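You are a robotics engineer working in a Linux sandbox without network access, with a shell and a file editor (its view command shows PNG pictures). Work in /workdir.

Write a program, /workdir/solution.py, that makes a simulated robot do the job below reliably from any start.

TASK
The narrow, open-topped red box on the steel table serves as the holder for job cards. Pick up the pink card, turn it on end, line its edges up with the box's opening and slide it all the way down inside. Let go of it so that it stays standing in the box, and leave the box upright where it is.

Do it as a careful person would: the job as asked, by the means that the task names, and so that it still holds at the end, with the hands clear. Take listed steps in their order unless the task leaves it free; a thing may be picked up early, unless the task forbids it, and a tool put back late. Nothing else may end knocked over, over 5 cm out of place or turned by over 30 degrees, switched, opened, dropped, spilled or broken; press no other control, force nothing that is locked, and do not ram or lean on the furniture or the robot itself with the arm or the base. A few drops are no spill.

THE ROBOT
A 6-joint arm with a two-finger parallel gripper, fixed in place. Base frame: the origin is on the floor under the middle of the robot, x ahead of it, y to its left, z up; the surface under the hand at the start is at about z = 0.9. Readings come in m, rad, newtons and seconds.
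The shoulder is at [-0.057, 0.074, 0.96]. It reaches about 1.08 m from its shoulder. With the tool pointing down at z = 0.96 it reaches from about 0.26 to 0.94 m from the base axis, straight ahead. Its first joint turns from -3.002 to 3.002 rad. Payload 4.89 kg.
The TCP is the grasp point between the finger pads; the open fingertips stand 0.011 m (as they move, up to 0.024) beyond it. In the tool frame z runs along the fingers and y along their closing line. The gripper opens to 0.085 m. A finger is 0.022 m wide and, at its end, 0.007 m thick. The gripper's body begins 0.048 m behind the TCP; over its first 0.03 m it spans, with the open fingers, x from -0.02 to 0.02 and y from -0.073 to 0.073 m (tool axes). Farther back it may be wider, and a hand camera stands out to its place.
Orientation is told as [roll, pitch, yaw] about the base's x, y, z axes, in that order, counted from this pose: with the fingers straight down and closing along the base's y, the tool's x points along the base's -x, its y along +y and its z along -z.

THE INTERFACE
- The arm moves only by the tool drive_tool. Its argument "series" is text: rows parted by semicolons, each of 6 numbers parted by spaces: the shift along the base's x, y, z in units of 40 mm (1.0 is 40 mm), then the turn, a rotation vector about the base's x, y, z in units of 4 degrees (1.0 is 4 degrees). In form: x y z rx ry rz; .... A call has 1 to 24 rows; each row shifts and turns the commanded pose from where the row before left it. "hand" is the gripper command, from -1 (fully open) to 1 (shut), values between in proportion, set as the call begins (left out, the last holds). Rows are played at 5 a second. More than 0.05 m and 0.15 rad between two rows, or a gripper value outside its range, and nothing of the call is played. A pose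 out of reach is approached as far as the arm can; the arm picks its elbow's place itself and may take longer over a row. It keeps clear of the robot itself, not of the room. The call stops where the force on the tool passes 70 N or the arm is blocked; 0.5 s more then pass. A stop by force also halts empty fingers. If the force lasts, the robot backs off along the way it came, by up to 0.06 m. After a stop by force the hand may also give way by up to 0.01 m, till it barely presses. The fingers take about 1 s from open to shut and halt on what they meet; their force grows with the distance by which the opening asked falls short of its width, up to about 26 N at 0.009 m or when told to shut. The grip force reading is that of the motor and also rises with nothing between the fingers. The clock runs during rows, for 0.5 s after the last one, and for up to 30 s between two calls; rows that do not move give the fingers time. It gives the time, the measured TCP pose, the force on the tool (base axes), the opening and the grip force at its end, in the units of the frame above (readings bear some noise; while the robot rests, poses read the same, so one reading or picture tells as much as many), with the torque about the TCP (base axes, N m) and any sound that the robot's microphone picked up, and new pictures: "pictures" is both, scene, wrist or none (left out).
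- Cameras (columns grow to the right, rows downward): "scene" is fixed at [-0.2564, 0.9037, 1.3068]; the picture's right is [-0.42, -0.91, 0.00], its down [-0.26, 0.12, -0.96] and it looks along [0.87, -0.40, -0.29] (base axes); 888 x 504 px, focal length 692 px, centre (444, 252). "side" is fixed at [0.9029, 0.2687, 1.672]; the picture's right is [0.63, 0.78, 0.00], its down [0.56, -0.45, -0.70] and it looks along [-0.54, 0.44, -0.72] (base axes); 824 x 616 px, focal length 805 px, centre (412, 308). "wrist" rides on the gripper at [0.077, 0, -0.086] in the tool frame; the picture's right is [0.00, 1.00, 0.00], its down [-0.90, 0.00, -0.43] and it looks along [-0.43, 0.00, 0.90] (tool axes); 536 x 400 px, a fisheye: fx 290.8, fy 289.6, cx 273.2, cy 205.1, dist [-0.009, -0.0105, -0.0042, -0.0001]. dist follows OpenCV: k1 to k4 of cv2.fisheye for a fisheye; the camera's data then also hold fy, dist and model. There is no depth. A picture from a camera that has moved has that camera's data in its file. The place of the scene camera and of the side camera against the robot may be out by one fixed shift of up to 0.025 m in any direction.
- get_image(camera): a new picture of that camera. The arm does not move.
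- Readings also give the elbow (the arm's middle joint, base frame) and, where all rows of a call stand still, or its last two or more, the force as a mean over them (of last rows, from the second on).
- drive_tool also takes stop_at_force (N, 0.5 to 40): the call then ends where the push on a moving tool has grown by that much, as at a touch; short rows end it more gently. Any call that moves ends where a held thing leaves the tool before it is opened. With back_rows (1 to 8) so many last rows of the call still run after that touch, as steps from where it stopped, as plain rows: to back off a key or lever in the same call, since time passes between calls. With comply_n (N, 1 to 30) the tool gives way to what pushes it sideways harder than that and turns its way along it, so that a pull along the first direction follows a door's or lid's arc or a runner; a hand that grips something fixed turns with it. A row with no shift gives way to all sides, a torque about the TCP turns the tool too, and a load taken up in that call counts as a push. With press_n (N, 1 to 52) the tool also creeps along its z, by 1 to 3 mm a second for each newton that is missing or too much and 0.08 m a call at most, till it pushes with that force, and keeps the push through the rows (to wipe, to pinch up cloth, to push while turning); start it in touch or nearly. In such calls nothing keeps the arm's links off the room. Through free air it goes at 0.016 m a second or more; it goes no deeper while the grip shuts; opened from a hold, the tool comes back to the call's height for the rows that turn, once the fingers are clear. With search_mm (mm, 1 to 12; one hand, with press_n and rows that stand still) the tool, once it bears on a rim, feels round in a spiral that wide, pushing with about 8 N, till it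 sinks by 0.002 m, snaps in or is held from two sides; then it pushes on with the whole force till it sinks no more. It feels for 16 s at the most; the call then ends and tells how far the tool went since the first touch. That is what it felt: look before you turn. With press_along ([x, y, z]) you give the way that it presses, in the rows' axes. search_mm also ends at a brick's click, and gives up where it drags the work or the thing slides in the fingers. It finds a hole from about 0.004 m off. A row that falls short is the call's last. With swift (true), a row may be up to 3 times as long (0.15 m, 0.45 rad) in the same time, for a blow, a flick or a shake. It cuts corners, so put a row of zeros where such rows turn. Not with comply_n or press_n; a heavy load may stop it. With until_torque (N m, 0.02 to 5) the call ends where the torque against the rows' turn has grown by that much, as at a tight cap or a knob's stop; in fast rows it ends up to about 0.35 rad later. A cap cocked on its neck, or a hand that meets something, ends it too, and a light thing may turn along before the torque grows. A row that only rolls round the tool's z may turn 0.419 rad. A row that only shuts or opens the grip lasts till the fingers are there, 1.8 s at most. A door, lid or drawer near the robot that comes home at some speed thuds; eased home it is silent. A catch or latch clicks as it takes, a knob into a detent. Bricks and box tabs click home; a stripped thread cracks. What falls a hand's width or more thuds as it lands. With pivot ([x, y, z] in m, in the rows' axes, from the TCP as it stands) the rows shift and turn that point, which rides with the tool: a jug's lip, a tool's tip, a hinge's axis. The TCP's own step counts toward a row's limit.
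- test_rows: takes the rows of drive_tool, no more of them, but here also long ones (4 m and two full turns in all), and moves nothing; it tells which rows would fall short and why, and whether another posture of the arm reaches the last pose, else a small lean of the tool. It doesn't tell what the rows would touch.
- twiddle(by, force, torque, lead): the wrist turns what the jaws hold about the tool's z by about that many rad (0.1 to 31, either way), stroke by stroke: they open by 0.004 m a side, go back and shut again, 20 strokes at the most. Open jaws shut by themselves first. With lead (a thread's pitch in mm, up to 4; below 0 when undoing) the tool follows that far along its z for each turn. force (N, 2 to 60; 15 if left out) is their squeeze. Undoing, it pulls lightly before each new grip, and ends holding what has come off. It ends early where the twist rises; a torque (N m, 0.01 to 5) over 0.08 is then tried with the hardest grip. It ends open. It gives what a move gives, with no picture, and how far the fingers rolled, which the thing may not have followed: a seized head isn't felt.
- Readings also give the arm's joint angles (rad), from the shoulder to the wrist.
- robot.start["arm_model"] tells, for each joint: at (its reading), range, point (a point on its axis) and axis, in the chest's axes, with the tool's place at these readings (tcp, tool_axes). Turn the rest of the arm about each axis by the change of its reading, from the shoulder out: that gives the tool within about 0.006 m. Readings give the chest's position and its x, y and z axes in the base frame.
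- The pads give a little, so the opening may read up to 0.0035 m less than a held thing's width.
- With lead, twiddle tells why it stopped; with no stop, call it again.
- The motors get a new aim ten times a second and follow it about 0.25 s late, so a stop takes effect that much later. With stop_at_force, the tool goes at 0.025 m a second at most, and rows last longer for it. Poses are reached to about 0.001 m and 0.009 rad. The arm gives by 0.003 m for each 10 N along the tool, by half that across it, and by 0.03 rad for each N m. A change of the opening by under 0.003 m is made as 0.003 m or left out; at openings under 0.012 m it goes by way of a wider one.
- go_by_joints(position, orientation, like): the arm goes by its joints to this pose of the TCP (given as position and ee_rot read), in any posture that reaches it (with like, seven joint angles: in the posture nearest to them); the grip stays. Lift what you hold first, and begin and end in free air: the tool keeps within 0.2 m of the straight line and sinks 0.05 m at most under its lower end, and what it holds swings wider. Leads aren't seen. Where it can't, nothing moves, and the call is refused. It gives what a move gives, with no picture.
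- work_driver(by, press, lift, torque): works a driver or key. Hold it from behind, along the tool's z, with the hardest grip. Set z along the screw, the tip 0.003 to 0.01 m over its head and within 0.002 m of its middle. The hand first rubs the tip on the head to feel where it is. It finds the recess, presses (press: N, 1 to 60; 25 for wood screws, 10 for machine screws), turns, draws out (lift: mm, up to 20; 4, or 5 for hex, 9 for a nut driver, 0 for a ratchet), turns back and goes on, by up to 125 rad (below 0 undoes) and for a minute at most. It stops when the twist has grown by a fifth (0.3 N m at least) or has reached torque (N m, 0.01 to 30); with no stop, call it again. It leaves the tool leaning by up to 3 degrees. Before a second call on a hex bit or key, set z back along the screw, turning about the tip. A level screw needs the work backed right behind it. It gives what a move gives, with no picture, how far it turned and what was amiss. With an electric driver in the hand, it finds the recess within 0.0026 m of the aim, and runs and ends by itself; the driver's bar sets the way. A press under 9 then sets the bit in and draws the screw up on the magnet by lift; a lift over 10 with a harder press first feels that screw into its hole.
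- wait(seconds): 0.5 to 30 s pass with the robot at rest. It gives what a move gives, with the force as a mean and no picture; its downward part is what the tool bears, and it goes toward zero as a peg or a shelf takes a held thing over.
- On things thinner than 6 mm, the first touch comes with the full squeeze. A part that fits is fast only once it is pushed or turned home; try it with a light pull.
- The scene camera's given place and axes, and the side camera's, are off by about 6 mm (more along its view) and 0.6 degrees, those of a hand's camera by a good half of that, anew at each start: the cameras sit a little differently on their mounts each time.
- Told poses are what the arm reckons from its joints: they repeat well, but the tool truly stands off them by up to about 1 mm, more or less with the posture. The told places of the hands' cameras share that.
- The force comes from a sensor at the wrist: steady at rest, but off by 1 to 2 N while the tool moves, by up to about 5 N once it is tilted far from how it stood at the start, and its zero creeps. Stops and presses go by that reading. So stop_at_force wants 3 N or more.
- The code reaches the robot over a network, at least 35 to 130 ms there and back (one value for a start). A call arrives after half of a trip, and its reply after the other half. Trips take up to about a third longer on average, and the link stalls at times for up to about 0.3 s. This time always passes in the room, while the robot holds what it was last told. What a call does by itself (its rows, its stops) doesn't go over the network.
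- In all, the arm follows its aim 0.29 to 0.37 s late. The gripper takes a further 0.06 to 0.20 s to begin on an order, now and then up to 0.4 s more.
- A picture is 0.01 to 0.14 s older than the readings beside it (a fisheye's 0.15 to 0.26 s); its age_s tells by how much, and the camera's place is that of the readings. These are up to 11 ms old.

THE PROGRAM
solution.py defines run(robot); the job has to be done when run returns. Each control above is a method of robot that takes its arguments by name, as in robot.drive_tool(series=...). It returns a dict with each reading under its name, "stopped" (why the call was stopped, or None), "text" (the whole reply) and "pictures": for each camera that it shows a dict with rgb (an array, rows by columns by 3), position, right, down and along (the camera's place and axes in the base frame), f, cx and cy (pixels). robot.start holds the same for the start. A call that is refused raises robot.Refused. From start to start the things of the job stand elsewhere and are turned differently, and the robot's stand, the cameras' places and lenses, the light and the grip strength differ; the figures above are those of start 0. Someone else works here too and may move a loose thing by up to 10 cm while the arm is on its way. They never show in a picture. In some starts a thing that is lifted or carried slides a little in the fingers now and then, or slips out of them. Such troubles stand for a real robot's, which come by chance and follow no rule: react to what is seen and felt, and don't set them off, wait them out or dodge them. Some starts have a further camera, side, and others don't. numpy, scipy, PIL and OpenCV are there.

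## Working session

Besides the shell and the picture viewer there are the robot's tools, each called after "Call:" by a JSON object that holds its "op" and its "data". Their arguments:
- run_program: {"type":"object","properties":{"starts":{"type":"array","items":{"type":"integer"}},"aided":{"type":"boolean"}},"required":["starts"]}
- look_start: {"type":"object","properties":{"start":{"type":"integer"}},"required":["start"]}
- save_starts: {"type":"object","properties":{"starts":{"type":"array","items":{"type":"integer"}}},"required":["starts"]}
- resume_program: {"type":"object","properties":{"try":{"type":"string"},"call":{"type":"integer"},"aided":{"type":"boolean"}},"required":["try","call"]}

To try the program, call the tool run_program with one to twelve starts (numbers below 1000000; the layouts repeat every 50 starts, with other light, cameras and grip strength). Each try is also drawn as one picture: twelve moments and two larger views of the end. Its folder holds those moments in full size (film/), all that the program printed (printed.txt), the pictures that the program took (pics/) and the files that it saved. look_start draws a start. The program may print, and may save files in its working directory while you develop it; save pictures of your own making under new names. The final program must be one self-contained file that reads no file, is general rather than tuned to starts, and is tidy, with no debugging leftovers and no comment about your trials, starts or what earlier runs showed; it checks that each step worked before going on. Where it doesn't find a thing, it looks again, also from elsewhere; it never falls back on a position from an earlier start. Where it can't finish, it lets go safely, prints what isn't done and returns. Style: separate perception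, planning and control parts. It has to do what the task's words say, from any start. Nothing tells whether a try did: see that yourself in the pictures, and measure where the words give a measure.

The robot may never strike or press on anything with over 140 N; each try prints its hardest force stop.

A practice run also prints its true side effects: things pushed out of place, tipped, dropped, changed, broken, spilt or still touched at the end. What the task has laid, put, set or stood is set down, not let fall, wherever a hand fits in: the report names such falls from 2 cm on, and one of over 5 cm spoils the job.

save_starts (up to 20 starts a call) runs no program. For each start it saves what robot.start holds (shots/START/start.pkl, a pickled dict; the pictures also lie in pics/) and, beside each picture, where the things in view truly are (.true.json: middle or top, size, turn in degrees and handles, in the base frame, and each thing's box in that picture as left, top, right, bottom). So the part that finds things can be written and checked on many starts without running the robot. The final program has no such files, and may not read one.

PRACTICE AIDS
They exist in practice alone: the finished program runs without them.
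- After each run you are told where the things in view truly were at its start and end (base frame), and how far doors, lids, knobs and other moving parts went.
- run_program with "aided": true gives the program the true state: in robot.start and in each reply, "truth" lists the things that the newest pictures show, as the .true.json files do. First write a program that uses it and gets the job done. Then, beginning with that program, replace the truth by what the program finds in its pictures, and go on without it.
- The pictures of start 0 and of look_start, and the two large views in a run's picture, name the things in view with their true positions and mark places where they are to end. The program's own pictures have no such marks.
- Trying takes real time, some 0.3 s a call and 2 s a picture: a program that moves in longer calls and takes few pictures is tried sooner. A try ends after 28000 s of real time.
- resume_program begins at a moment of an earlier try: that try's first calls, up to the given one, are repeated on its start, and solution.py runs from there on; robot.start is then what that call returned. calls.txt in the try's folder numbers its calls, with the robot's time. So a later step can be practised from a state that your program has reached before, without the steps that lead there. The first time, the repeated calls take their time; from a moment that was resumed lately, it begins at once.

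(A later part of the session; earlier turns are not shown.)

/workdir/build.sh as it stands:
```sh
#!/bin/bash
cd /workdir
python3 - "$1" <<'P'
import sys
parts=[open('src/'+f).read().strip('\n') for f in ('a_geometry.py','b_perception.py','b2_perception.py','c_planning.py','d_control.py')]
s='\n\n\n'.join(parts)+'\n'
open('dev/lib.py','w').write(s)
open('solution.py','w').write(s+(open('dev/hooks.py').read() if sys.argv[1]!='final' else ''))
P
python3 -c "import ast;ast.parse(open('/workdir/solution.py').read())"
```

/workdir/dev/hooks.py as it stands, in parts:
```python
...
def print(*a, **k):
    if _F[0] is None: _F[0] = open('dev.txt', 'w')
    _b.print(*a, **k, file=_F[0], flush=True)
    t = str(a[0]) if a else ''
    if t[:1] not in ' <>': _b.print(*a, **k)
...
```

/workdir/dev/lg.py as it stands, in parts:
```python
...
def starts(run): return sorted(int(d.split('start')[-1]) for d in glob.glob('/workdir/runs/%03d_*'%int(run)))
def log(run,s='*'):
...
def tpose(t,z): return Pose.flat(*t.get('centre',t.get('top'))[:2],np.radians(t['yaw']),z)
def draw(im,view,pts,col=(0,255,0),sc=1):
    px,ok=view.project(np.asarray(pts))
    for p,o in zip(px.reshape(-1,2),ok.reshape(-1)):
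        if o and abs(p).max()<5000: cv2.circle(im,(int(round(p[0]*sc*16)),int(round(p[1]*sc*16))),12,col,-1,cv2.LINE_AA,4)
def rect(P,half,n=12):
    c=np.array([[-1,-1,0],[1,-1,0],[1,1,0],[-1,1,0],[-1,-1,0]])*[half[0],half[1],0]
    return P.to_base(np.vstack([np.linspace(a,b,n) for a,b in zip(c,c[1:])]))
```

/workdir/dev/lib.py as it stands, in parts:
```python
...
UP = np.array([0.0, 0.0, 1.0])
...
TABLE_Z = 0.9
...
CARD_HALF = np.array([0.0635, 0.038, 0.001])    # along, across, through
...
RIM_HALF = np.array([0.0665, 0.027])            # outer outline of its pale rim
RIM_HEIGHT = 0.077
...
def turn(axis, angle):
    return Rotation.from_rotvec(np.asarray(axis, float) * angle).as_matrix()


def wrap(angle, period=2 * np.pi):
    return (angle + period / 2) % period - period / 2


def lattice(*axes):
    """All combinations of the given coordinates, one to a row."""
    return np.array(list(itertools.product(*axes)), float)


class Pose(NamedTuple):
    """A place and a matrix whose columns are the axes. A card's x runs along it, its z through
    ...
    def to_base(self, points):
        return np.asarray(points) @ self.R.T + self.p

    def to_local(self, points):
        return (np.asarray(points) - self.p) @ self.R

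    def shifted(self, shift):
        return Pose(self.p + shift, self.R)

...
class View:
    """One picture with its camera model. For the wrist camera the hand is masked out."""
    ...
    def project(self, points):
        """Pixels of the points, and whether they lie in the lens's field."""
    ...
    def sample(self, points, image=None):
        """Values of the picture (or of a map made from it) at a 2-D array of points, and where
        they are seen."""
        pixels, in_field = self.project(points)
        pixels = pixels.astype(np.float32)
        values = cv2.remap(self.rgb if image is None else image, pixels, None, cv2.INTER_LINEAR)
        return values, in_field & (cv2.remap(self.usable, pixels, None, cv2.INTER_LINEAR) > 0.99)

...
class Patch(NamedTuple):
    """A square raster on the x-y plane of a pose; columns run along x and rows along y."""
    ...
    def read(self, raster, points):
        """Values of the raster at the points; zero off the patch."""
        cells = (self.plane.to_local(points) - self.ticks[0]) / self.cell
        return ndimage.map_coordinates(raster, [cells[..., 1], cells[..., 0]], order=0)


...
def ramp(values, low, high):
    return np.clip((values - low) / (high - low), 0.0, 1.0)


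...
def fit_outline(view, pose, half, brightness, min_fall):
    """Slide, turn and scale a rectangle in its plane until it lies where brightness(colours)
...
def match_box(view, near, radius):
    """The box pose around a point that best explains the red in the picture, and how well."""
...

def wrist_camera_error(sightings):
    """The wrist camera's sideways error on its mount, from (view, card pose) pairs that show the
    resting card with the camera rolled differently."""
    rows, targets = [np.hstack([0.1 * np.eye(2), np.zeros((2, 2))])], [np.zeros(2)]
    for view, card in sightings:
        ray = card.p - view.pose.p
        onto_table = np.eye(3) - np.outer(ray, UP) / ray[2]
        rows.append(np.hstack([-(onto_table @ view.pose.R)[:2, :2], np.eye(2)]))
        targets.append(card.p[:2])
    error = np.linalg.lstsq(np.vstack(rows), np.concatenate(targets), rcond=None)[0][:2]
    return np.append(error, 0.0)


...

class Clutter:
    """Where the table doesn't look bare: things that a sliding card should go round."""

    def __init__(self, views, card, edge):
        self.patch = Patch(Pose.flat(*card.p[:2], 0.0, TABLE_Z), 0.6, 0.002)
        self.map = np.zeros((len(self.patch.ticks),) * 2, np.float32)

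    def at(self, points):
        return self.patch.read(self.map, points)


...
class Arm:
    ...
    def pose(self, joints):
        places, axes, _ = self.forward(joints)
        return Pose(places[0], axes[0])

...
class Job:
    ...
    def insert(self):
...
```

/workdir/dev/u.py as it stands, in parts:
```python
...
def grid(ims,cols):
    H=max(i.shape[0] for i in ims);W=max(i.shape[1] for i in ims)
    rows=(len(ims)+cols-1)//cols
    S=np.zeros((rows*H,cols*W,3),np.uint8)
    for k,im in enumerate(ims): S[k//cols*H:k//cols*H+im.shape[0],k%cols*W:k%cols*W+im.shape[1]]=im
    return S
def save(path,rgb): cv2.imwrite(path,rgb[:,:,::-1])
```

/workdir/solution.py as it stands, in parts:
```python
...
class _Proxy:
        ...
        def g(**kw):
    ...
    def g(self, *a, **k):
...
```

View /tmp/a.png

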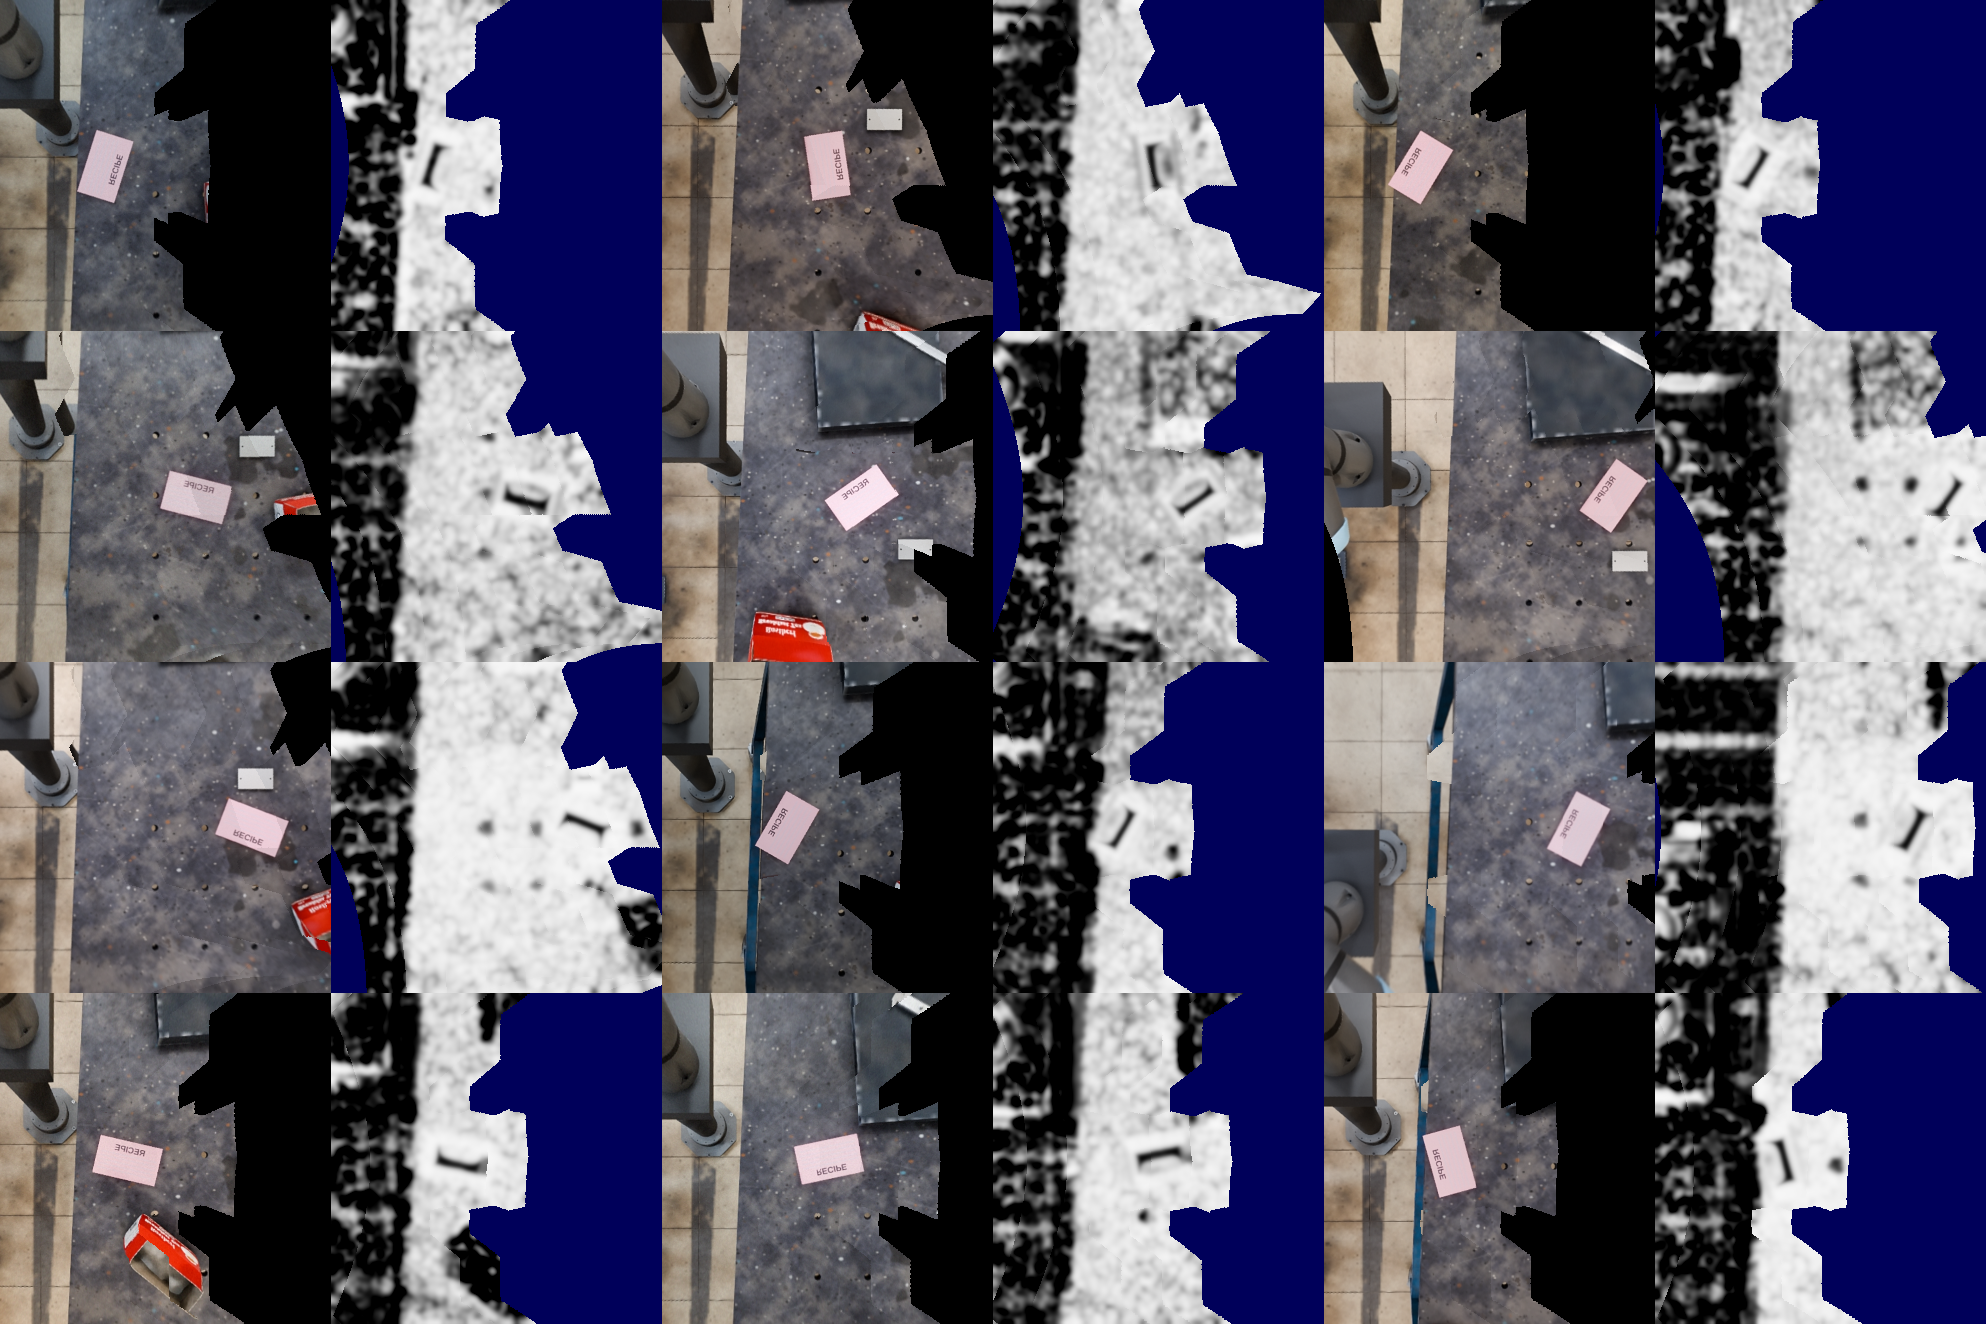

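```bash
cd /workdir; python3 - <<'E'
p='/workdir/src/b2_perception.py'; s=open(p).read()
a=s.index('def wrist_camera_error'); b=s.index('class Clutter')
mid=s[a:b]
s='''def off_card(card, points):
    """How far the points lie outside the lying card's outline."""
    return (np.abs(card.to_local(points)) - CARD_HALF)[..., :2].max(-1)


class TableMap:
    """What pairs of wrist views, taken a short way apart, show of the table. Only the marks on its
    top lie at the same place in both; the floor and raised things shift."""

    def __init__(self, middle):
        self.patch = Patch(Pose.flat(*middle[:2], 0.0, TABLE_Z), 0.6, 0.002)
        self.points = self.patch.points()
        self.matches, self.pale, self.count = np.zeros((3, *self.points.shape[:2]), np.float32)
        self.clutter = np.zeros_like(self.count)

    def add(self, views, card):
        colours, seen = zip(*(view.sample(self.points) for view in views))
        near = np.linalg.norm(self.points - views[1].pose.p, axis=-1) < 0.46
        seen = (seen[0] & seen[1] & near & (off_card(card, self.points) > 0.006)).astype(np.float32)

        def blur(values, width):
            spread = width / self.patch.cell
            return (cv2.GaussianBlur(values * seen, (0, 0), spread)
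                    / (cv2.GaussianBlur(seen, (0, 0), spread) + 1e-6))

        greys = [np.log(rgb.mean(-1) + 10.0) for rgb in colours]
        a, b = (np.tanh((blur(grey, 0.0012) - blur(grey, 0.005)) / 0.04) for grey in greys)
        match = 2 * blur(a * b, 0.005) / (blur(a * a + b * b, 0.005) + 0.15)
        self.matches += seen * match
        self.pale += seen * (greys[1] - blur(greys[1], 0.04) > 0.3)
        self.count += seen
        self._find_clutter()

    def _find_clutter(self):
        """Mark wide patches that don't look like bare table, and faintly what wasn't seen."""
        disc = cv2.getStructuringElement(cv2.MORPH_ELLIPSE, (13, 13))
        odd = (self.matches < 0.42 * self.count) | (self.pale > 0.5 * self.count)
        odd = cv2.morphologyEx(odd.astype(np.float32), cv2.MORPH_OPEN, disc)
        self.clutter = np.maximum(cv2.dilate(odd, disc), 0.1 * (self.count == 0))

    def rough_edge(self):
        """The line that parts the table from the floor on the robot's side, or None."""
        seen = self.count[::3, ::3] > 0
        points = self.points[::3, ::3][seen]
        flat = ramp(self.matches[::3, ::3][seen] / self.count[::3, ::3][seen], 0.2, 0.6)
        step, band, best = 0.005, 8, (0.5, None)
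        for yaw in np.radians(np.arange(-75, 75.1, 1.0)):
            normal = turn(UP, yaw)[:, 0]
            bins = np.clip(points @ normal / step, 0, 299).astype(int)
            area, table = (np.append(0, np.bincount(bins, weights, 300).cumsum())
                           for weights in (None, flat))
            at = np.arange(2 * band, 300 - band)
            inner, outer = ((table[end] - table[end - band]) / (area[end] - area[end - band] + 40)
                            for end in (at + band, at))
            score = (inner - outer) * (area[at] > 500) * (table[at] < 0.35 * area[at])
            if score.max() > best[0]:
                best = score.max(), Pose.flat(*(normal * step * at[score.argmax()])[:2], yaw, TABLE_Z)
        return best[1]


def fit_edge(views, guess, card):
    """The line near the guess where both views show a step in colour, or None."""
    edge = guess @ Pose.flat(0.01, guess.to_local(views[1].pose.p)[1], 0.0)
    along, offsets = np.arange(-0.24, 0.24, 0.002), np.arange(-0.045, 0.0451, 0.0005)
    points = edge.to_base(lattice(offsets, along, [0.0])).reshape(len(offsets), -1, 3)
    steps = []
    for view in views:
        colours, seen = view.sample(points)
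        slope = ndimage.gaussian_filter(np.log(colours + 10.0), (2.5, 2, 0), order=(1, 0, 0))
        slope = np.hypot(slope.mean(-1), 2 * (slope[..., 0] - slope[..., 2]))
        seen = ndimage.minimum_filter(seen & (off_card(card, points) > 0.004), (13, 7))
        steps.append(seen * slope / (slope + 0.04))
    step = np.minimum(*steps)
    lines = lattice(np.arange(-0.03, 0.0301, 0.0005), np.arange(-0.06, 0.0601, 0.002))
    rows = np.rint((lines[:, :1] - lines[:, 1:] * along - offsets[0]) / 0.0005).astype(int)
    strengths = step[rows, np.arange(len(along))].sum(1)
    best = strengths.argmax()
    if strengths[best] < max(25.0, 1.8 * np.median(strengths)):
        return None
    return edge @ Pose.flat(lines[best, 0], 0.0, lines[best, 1])


'''+mid.rstrip()+'\n'
open(p,'w').write(s)
E
./build.sh dev; cat > /tmp/t.py <<'E'
import sys,time; sys.path.insert(0,'/workdir/dev')
from lg import *
import lib
ims=[]
for s in starts(15):
    L,S=log(15,s); W=[e for e in L if 'box' not in e['step']][1:]
    R=View(W[0]['pic']).pose.R; W[0]['view']=View(W[0]['pic'],R@W[1]['werr'],W[0]['tool'],0.085)
    card=W[-1]['job']['card']; M=TableMap(card.p); line='%d'%s; t0=time.time()
    for a,b in zip(W,W[1:]):
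        M.add([a['view'],b['view']],card); e=M.rough_edge()
        if e is None: line+=' | none'; continue
        f=fit_edge([a['view'],b['view']],e,card)
        line+=' | cam %.2f r %.4f %.1f'%(e.to_local(b['view'].pose.p)[0],e.to_local(card.p)[0],np.degrees(e.yaw))+(' f none' if f is None else ' f %.4f %.1f'%(f.to_local(card.p)[0],np.degrees(f.yaw)))
    print(line,'%.1fs'%(time.time()-t0))
    im=np.zeros(M.points.shape)
    for e in W:
        c,ok=e['view'].sample(M.points); im=np.where(ok[...,None],c,im)
    im[...,1]+=M.clutter*90
    ims.append(np.clip(im,0,255).astype(np.uint8)[90:-90,120:-150])
save('/tmp/a.png',grid(ims,6))
E
python3 /tmp/t.py
```

```text
51 | cam 0.05 r 0.0634 3.0 f 0.0534 2.4 0.2s
52 | cam 0.18 r 0.1986 4.0 f 0.1823 2.7 | cam 0.08 r 0.1736 4.0 f 0.1809 2.7 | cam -0.01 r 0.1691 3.0 f 0.1811 2.8 0.6s
53 | cam 0.05 r 0.0632 3.0 f 0.0508 2.5 0.2s
54 | none | cam 0.15 r 0.2602 8.0 f 0.2480 4.6 | cam 0.06 r 0.2444 4.0 f 0.2454 2.9 | cam -0.02 r 0.2444 4.0 f 0.2455 2.6 0.7s
55 | none | none | cam 0.06 r 0.2412 6.0 f 0.2466 2.8 0.5s
56 | none | cam 0.18 r 0.2840 -9.0 f 0.2480 -12.4 | cam 0.15 r 0.3385 1.0 f 0.3288 2.5 | cam 0.07 r 0.3320 0.0 f 0.3304 2.4 | cam -0.01 r 0.3320 0.0 f 0.3314 2.2 0.9s
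57 | none | none | cam 0.19 r 0.3592 4.0 f 0.3465 1.7 | cam 0.09 r 0.3434 3.0 f 0.3484 2.3 | cam 0.01 r 0.3384 3.0 f 0.3494 2.2 0.9s
58 | cam 0.02 r 0.0455 4.0 f 0.0526 2.6 | cam -0.06 r 0.0445 3.0 f 0.0550 2.5 0.4s
60 | none | none | cam 0.09 r 0.2602 0.0 f 0.2545 2.9 | cam 0.01 r 0.2602 0.0 f 0.2551 2.8 | cam -0.07 r 0.2602 0.0 f 0.2556 2.5 0.9s
61 | cam 0.08 r 0.0887 3.0 f 0.1033 2.7 | cam 0.00 r 0.0937 3.0 f 0.1039 2.5 0.4s
62 | cam 0.16 r 0.1797 5.0 f 0.1783 2.7 | cam 0.07 r 0.1709 4.0 f 0.1786 2.7 | cam -0.01 r 0.1719 3.0 f 0.1784 2.7 0.6s
65 | cam 0.05 r 0.0586 2.0 f 0.0460 2.3 | cam -0.05 r 0.0385 4.0 f 0.0463 2.3 0.4s
```

View /tmp/a.png

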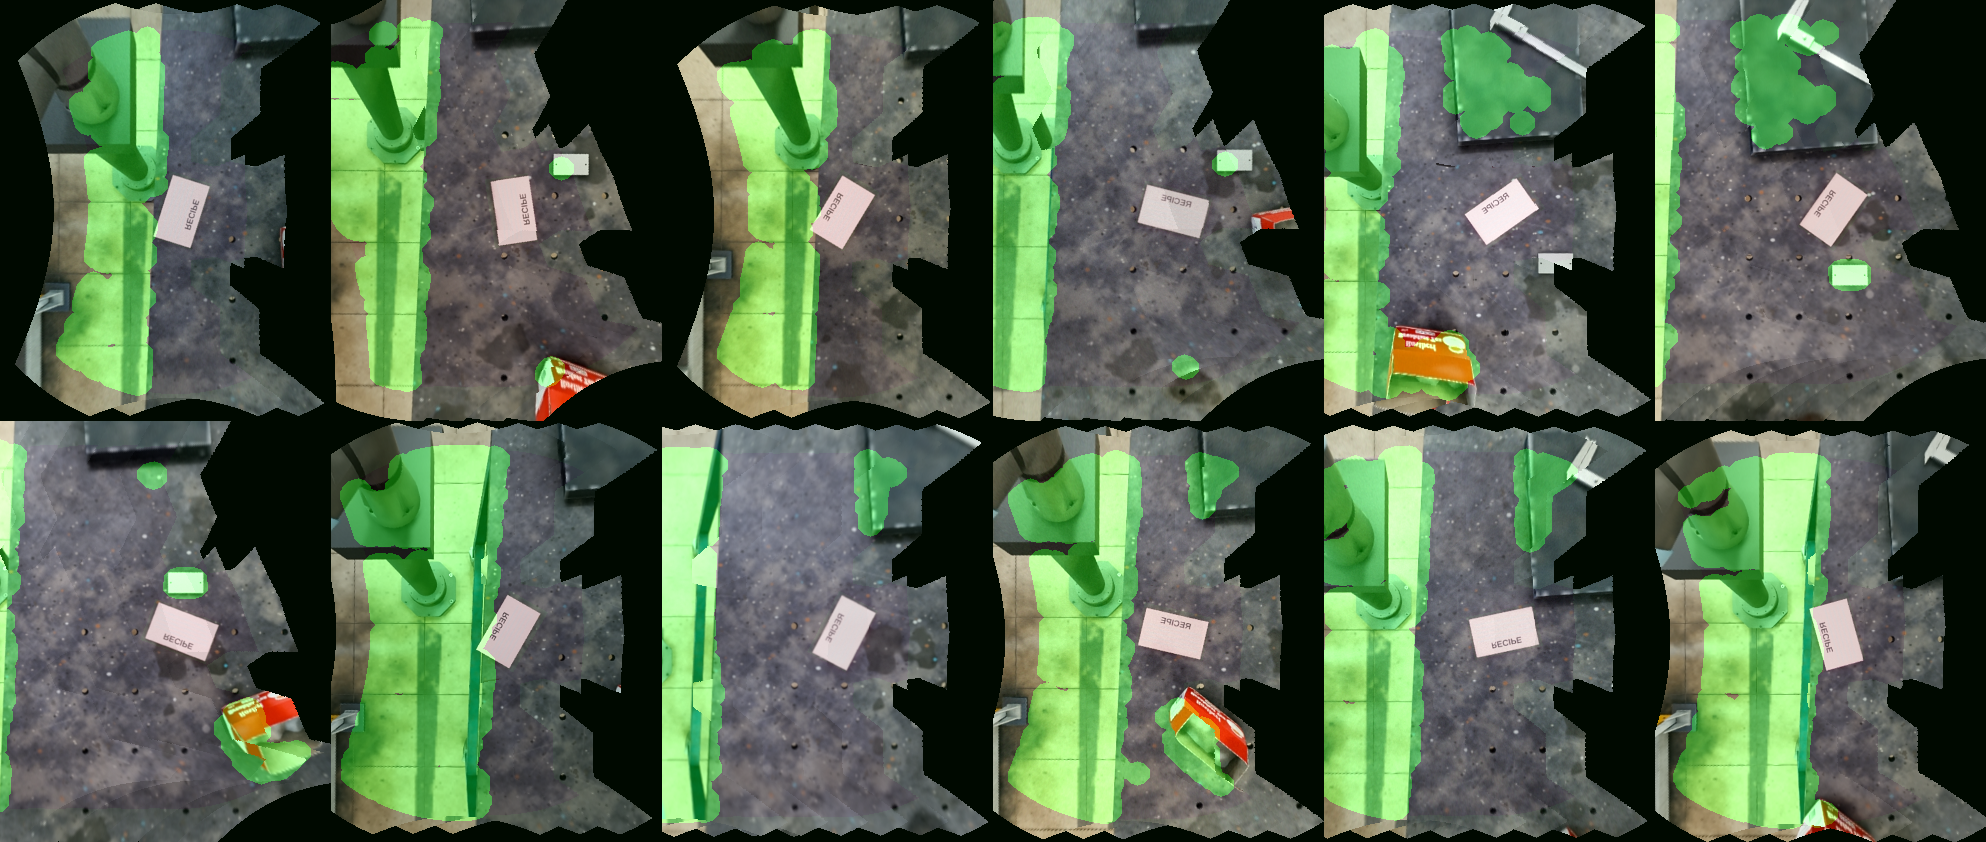

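```bash
cd /workdir; cat > /tmp/t.py <<'E'
import sys,time; sys.path.insert(0,'/workdir/dev')
from lg import *
ims=[]
for s in starts(15):
  L,S=log(15,s)
  for e in L:
    if 'box' in e['step']:
        v=e['view']; g,q=match_box(v,e['job']['box'].p,0.12); T=tpose(e['T']['tea box'],0.9)
        rim=fit_outline(v, g.shifted(RIM_HEIGHT * UP), RIM_HALF,lambda rgb: np.log(rgb[..., 1] + 10.0), 0.08)
        f=lambda P:'%5.1f %5.1f %5.1f'%(*(1000*T.to_local(P.p)[:2]),np.degrees(wrap(P.yaw-T.yaw,np.pi)))
        print(s,'cam',T.to_local(v.pose.p).round(2),'match',f(g),'q%.2f'%q,'rim',f(rim.pose),'sup %.2f vis %.2f k %.3f'%rim[1:])
        im=e['pic']['rgb'].copy()
        draw(im,v,rect(rim.pose,RIM_HALF*rim.scale,6),(0,255,0))
        c=v.project(T.p+0.04*UP)[0].astype(int); c=np.clip(c,[130,105],[536-130,400-105]); ims.append(im[c[1]-105:c[1]+105,c[0]-130:c[0]+130])
save('/tmp/a.png',grid(ims,6))
E
python3 /tmp/t.py
```

```text
51 cam [-0.02  0.08  0.33] match -14.8 -41.7  89.9 q0.39 rim -12.9 -38.8  89.9 sup 0.30 vis 1.00 k 0.995
51 cam [-0.1   0.08  0.34] match   1.9  -1.5  -0.1 q0.70 rim   0.7  -0.2   0.2 sup 0.99 vis 1.00 k 1.016
52 cam [-0.11 -0.07  0.31] match   2.7   2.9   0.5 q1.01 rim   0.9   1.6  -0.0 sup 1.00 vis 1.00 k 1.020
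52 cam [-0.21 -0.    0.29] match   5.0   0.5  -2.4 q0.96 rim   3.2   1.5   0.1 sup 0.96 vis 1.00 k 1.026
53 cam [0.1  0.04 0.32] match  -5.2  -1.4   0.5 q0.88 rim  -3.0   0.1   0.3 sup 0.99 vis 1.00 k 0.997
53 cam [ 0.14 -0.01  0.32] match  -6.6   1.6   1.9 q0.93 rim  -2.8   1.1   0.3 sup 1.00 vis 1.00 k 0.998
54 cam [-0.08  0.    0.32] match -33.1   1.1   0.5 q-0.04 rim -31.6   1.1   0.3 sup 0.54 vis 1.00 k 1.038
54 cam [ 0.09 -0.15  0.28] match  -2.1   6.6   1.9 q0.94 rim  -3.2   4.1   0.5 sup 1.00 vis 1.00 k 1.022
55 cam [ 0.01 -0.13  0.32] match   0.9   6.9   1.5 q0.85 rim  -1.8   3.7   0.4 sup 0.98 vis 1.00 k 0.977
55 cam [-0.21 -0.01  0.28] match   6.2   1.6   0.1 q0.95 rim  -0.2   0.5   0.2 sup 0.93 vis 1.00 k 0.971
56 cam [0.12 0.07 0.32] match  -6.0  -3.0   0.6 q0.81 rim  -2.6  -0.1   0.1 sup 1.00 vis 1.00 k 0.995
56 cam [ 0.25 -0.07  0.28] match  -9.0   3.9  -2.1 q0.94 rim  -5.1   2.6   0.0 sup 0.98 vis 1.00 k 1.008
57 cam [-0.11 -0.05  0.33] match   4.5   2.5   0.9 q0.90 rim   0.6   1.4  -0.2 sup 0.99 vis 1.00 k 1.007
57 cam [-0.23  0.03  0.29] match   5.5  -0.3  -0.4 q0.93 rim   3.3   0.3  -0.0 sup 1.00 vis 1.00 k 1.022
58 cam [0.11 0.01 0.33] match  -5.4  -0.5   0.0 q0.74 rim  -1.8   0.8   0.6 sup 1.00 vis 1.00 k 0.988
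58 cam [ 0.16 -0.09  0.3 ] match  -5.7   4.2   0.0 q0.84 rim  -1.5   1.5   0.4 sup 0.99 vis 1.00 k 0.985
60 cam [-0.09  0.07  0.32] match   1.4  -0.8  -0.4 q0.74 rim   0.0   1.3   0.2 sup 1.00 vis 1.00 k 1.012
60 cam [0.21 0.05 0.28] match  -7.4  -1.1  -0.4 q0.89 rim  -5.4   0.4   0.3 sup 0.98 vis 1.00 k 1.029
61 cam [-0.08 -0.02  0.33] match   3.7   1.5   0.5 q0.82 rim   0.1   1.0  -0.1 sup 1.00 vis 1.00 k 0.989
61 cam [-0.15 -0.03  0.32] match   3.7   1.5   0.6 q0.92 rim   1.1   1.5   0.1 sup 0.99 vis 1.00 k 0.993
62 cam [-0.13 -0.02  0.32] match   4.0   1.0  -0.5 q0.93 rim   1.3   1.2  -0.0 sup 0.96 vis 1.00 k 1.009
62 cam [-0.19  0.07  0.3 ] match   5.9  -1.4  -0.6 q0.85 rim   2.3   0.3  -0.1 sup 1.00 vis 1.00 k 1.010
65 cam [-0.07 -0.12  0.32] match  -2.7   3.1   0.1 q0.99 rim  -1.5   1.3  -0.1 sup 0.95 vis 1.00 k 1.018
65 cam [-0.21  0.05  0.29] match   6.5  -2.2   0.1 q0.89 rim   2.5  -0.1   0.4 sup 1.00 vis 1.00 k 1.004
```

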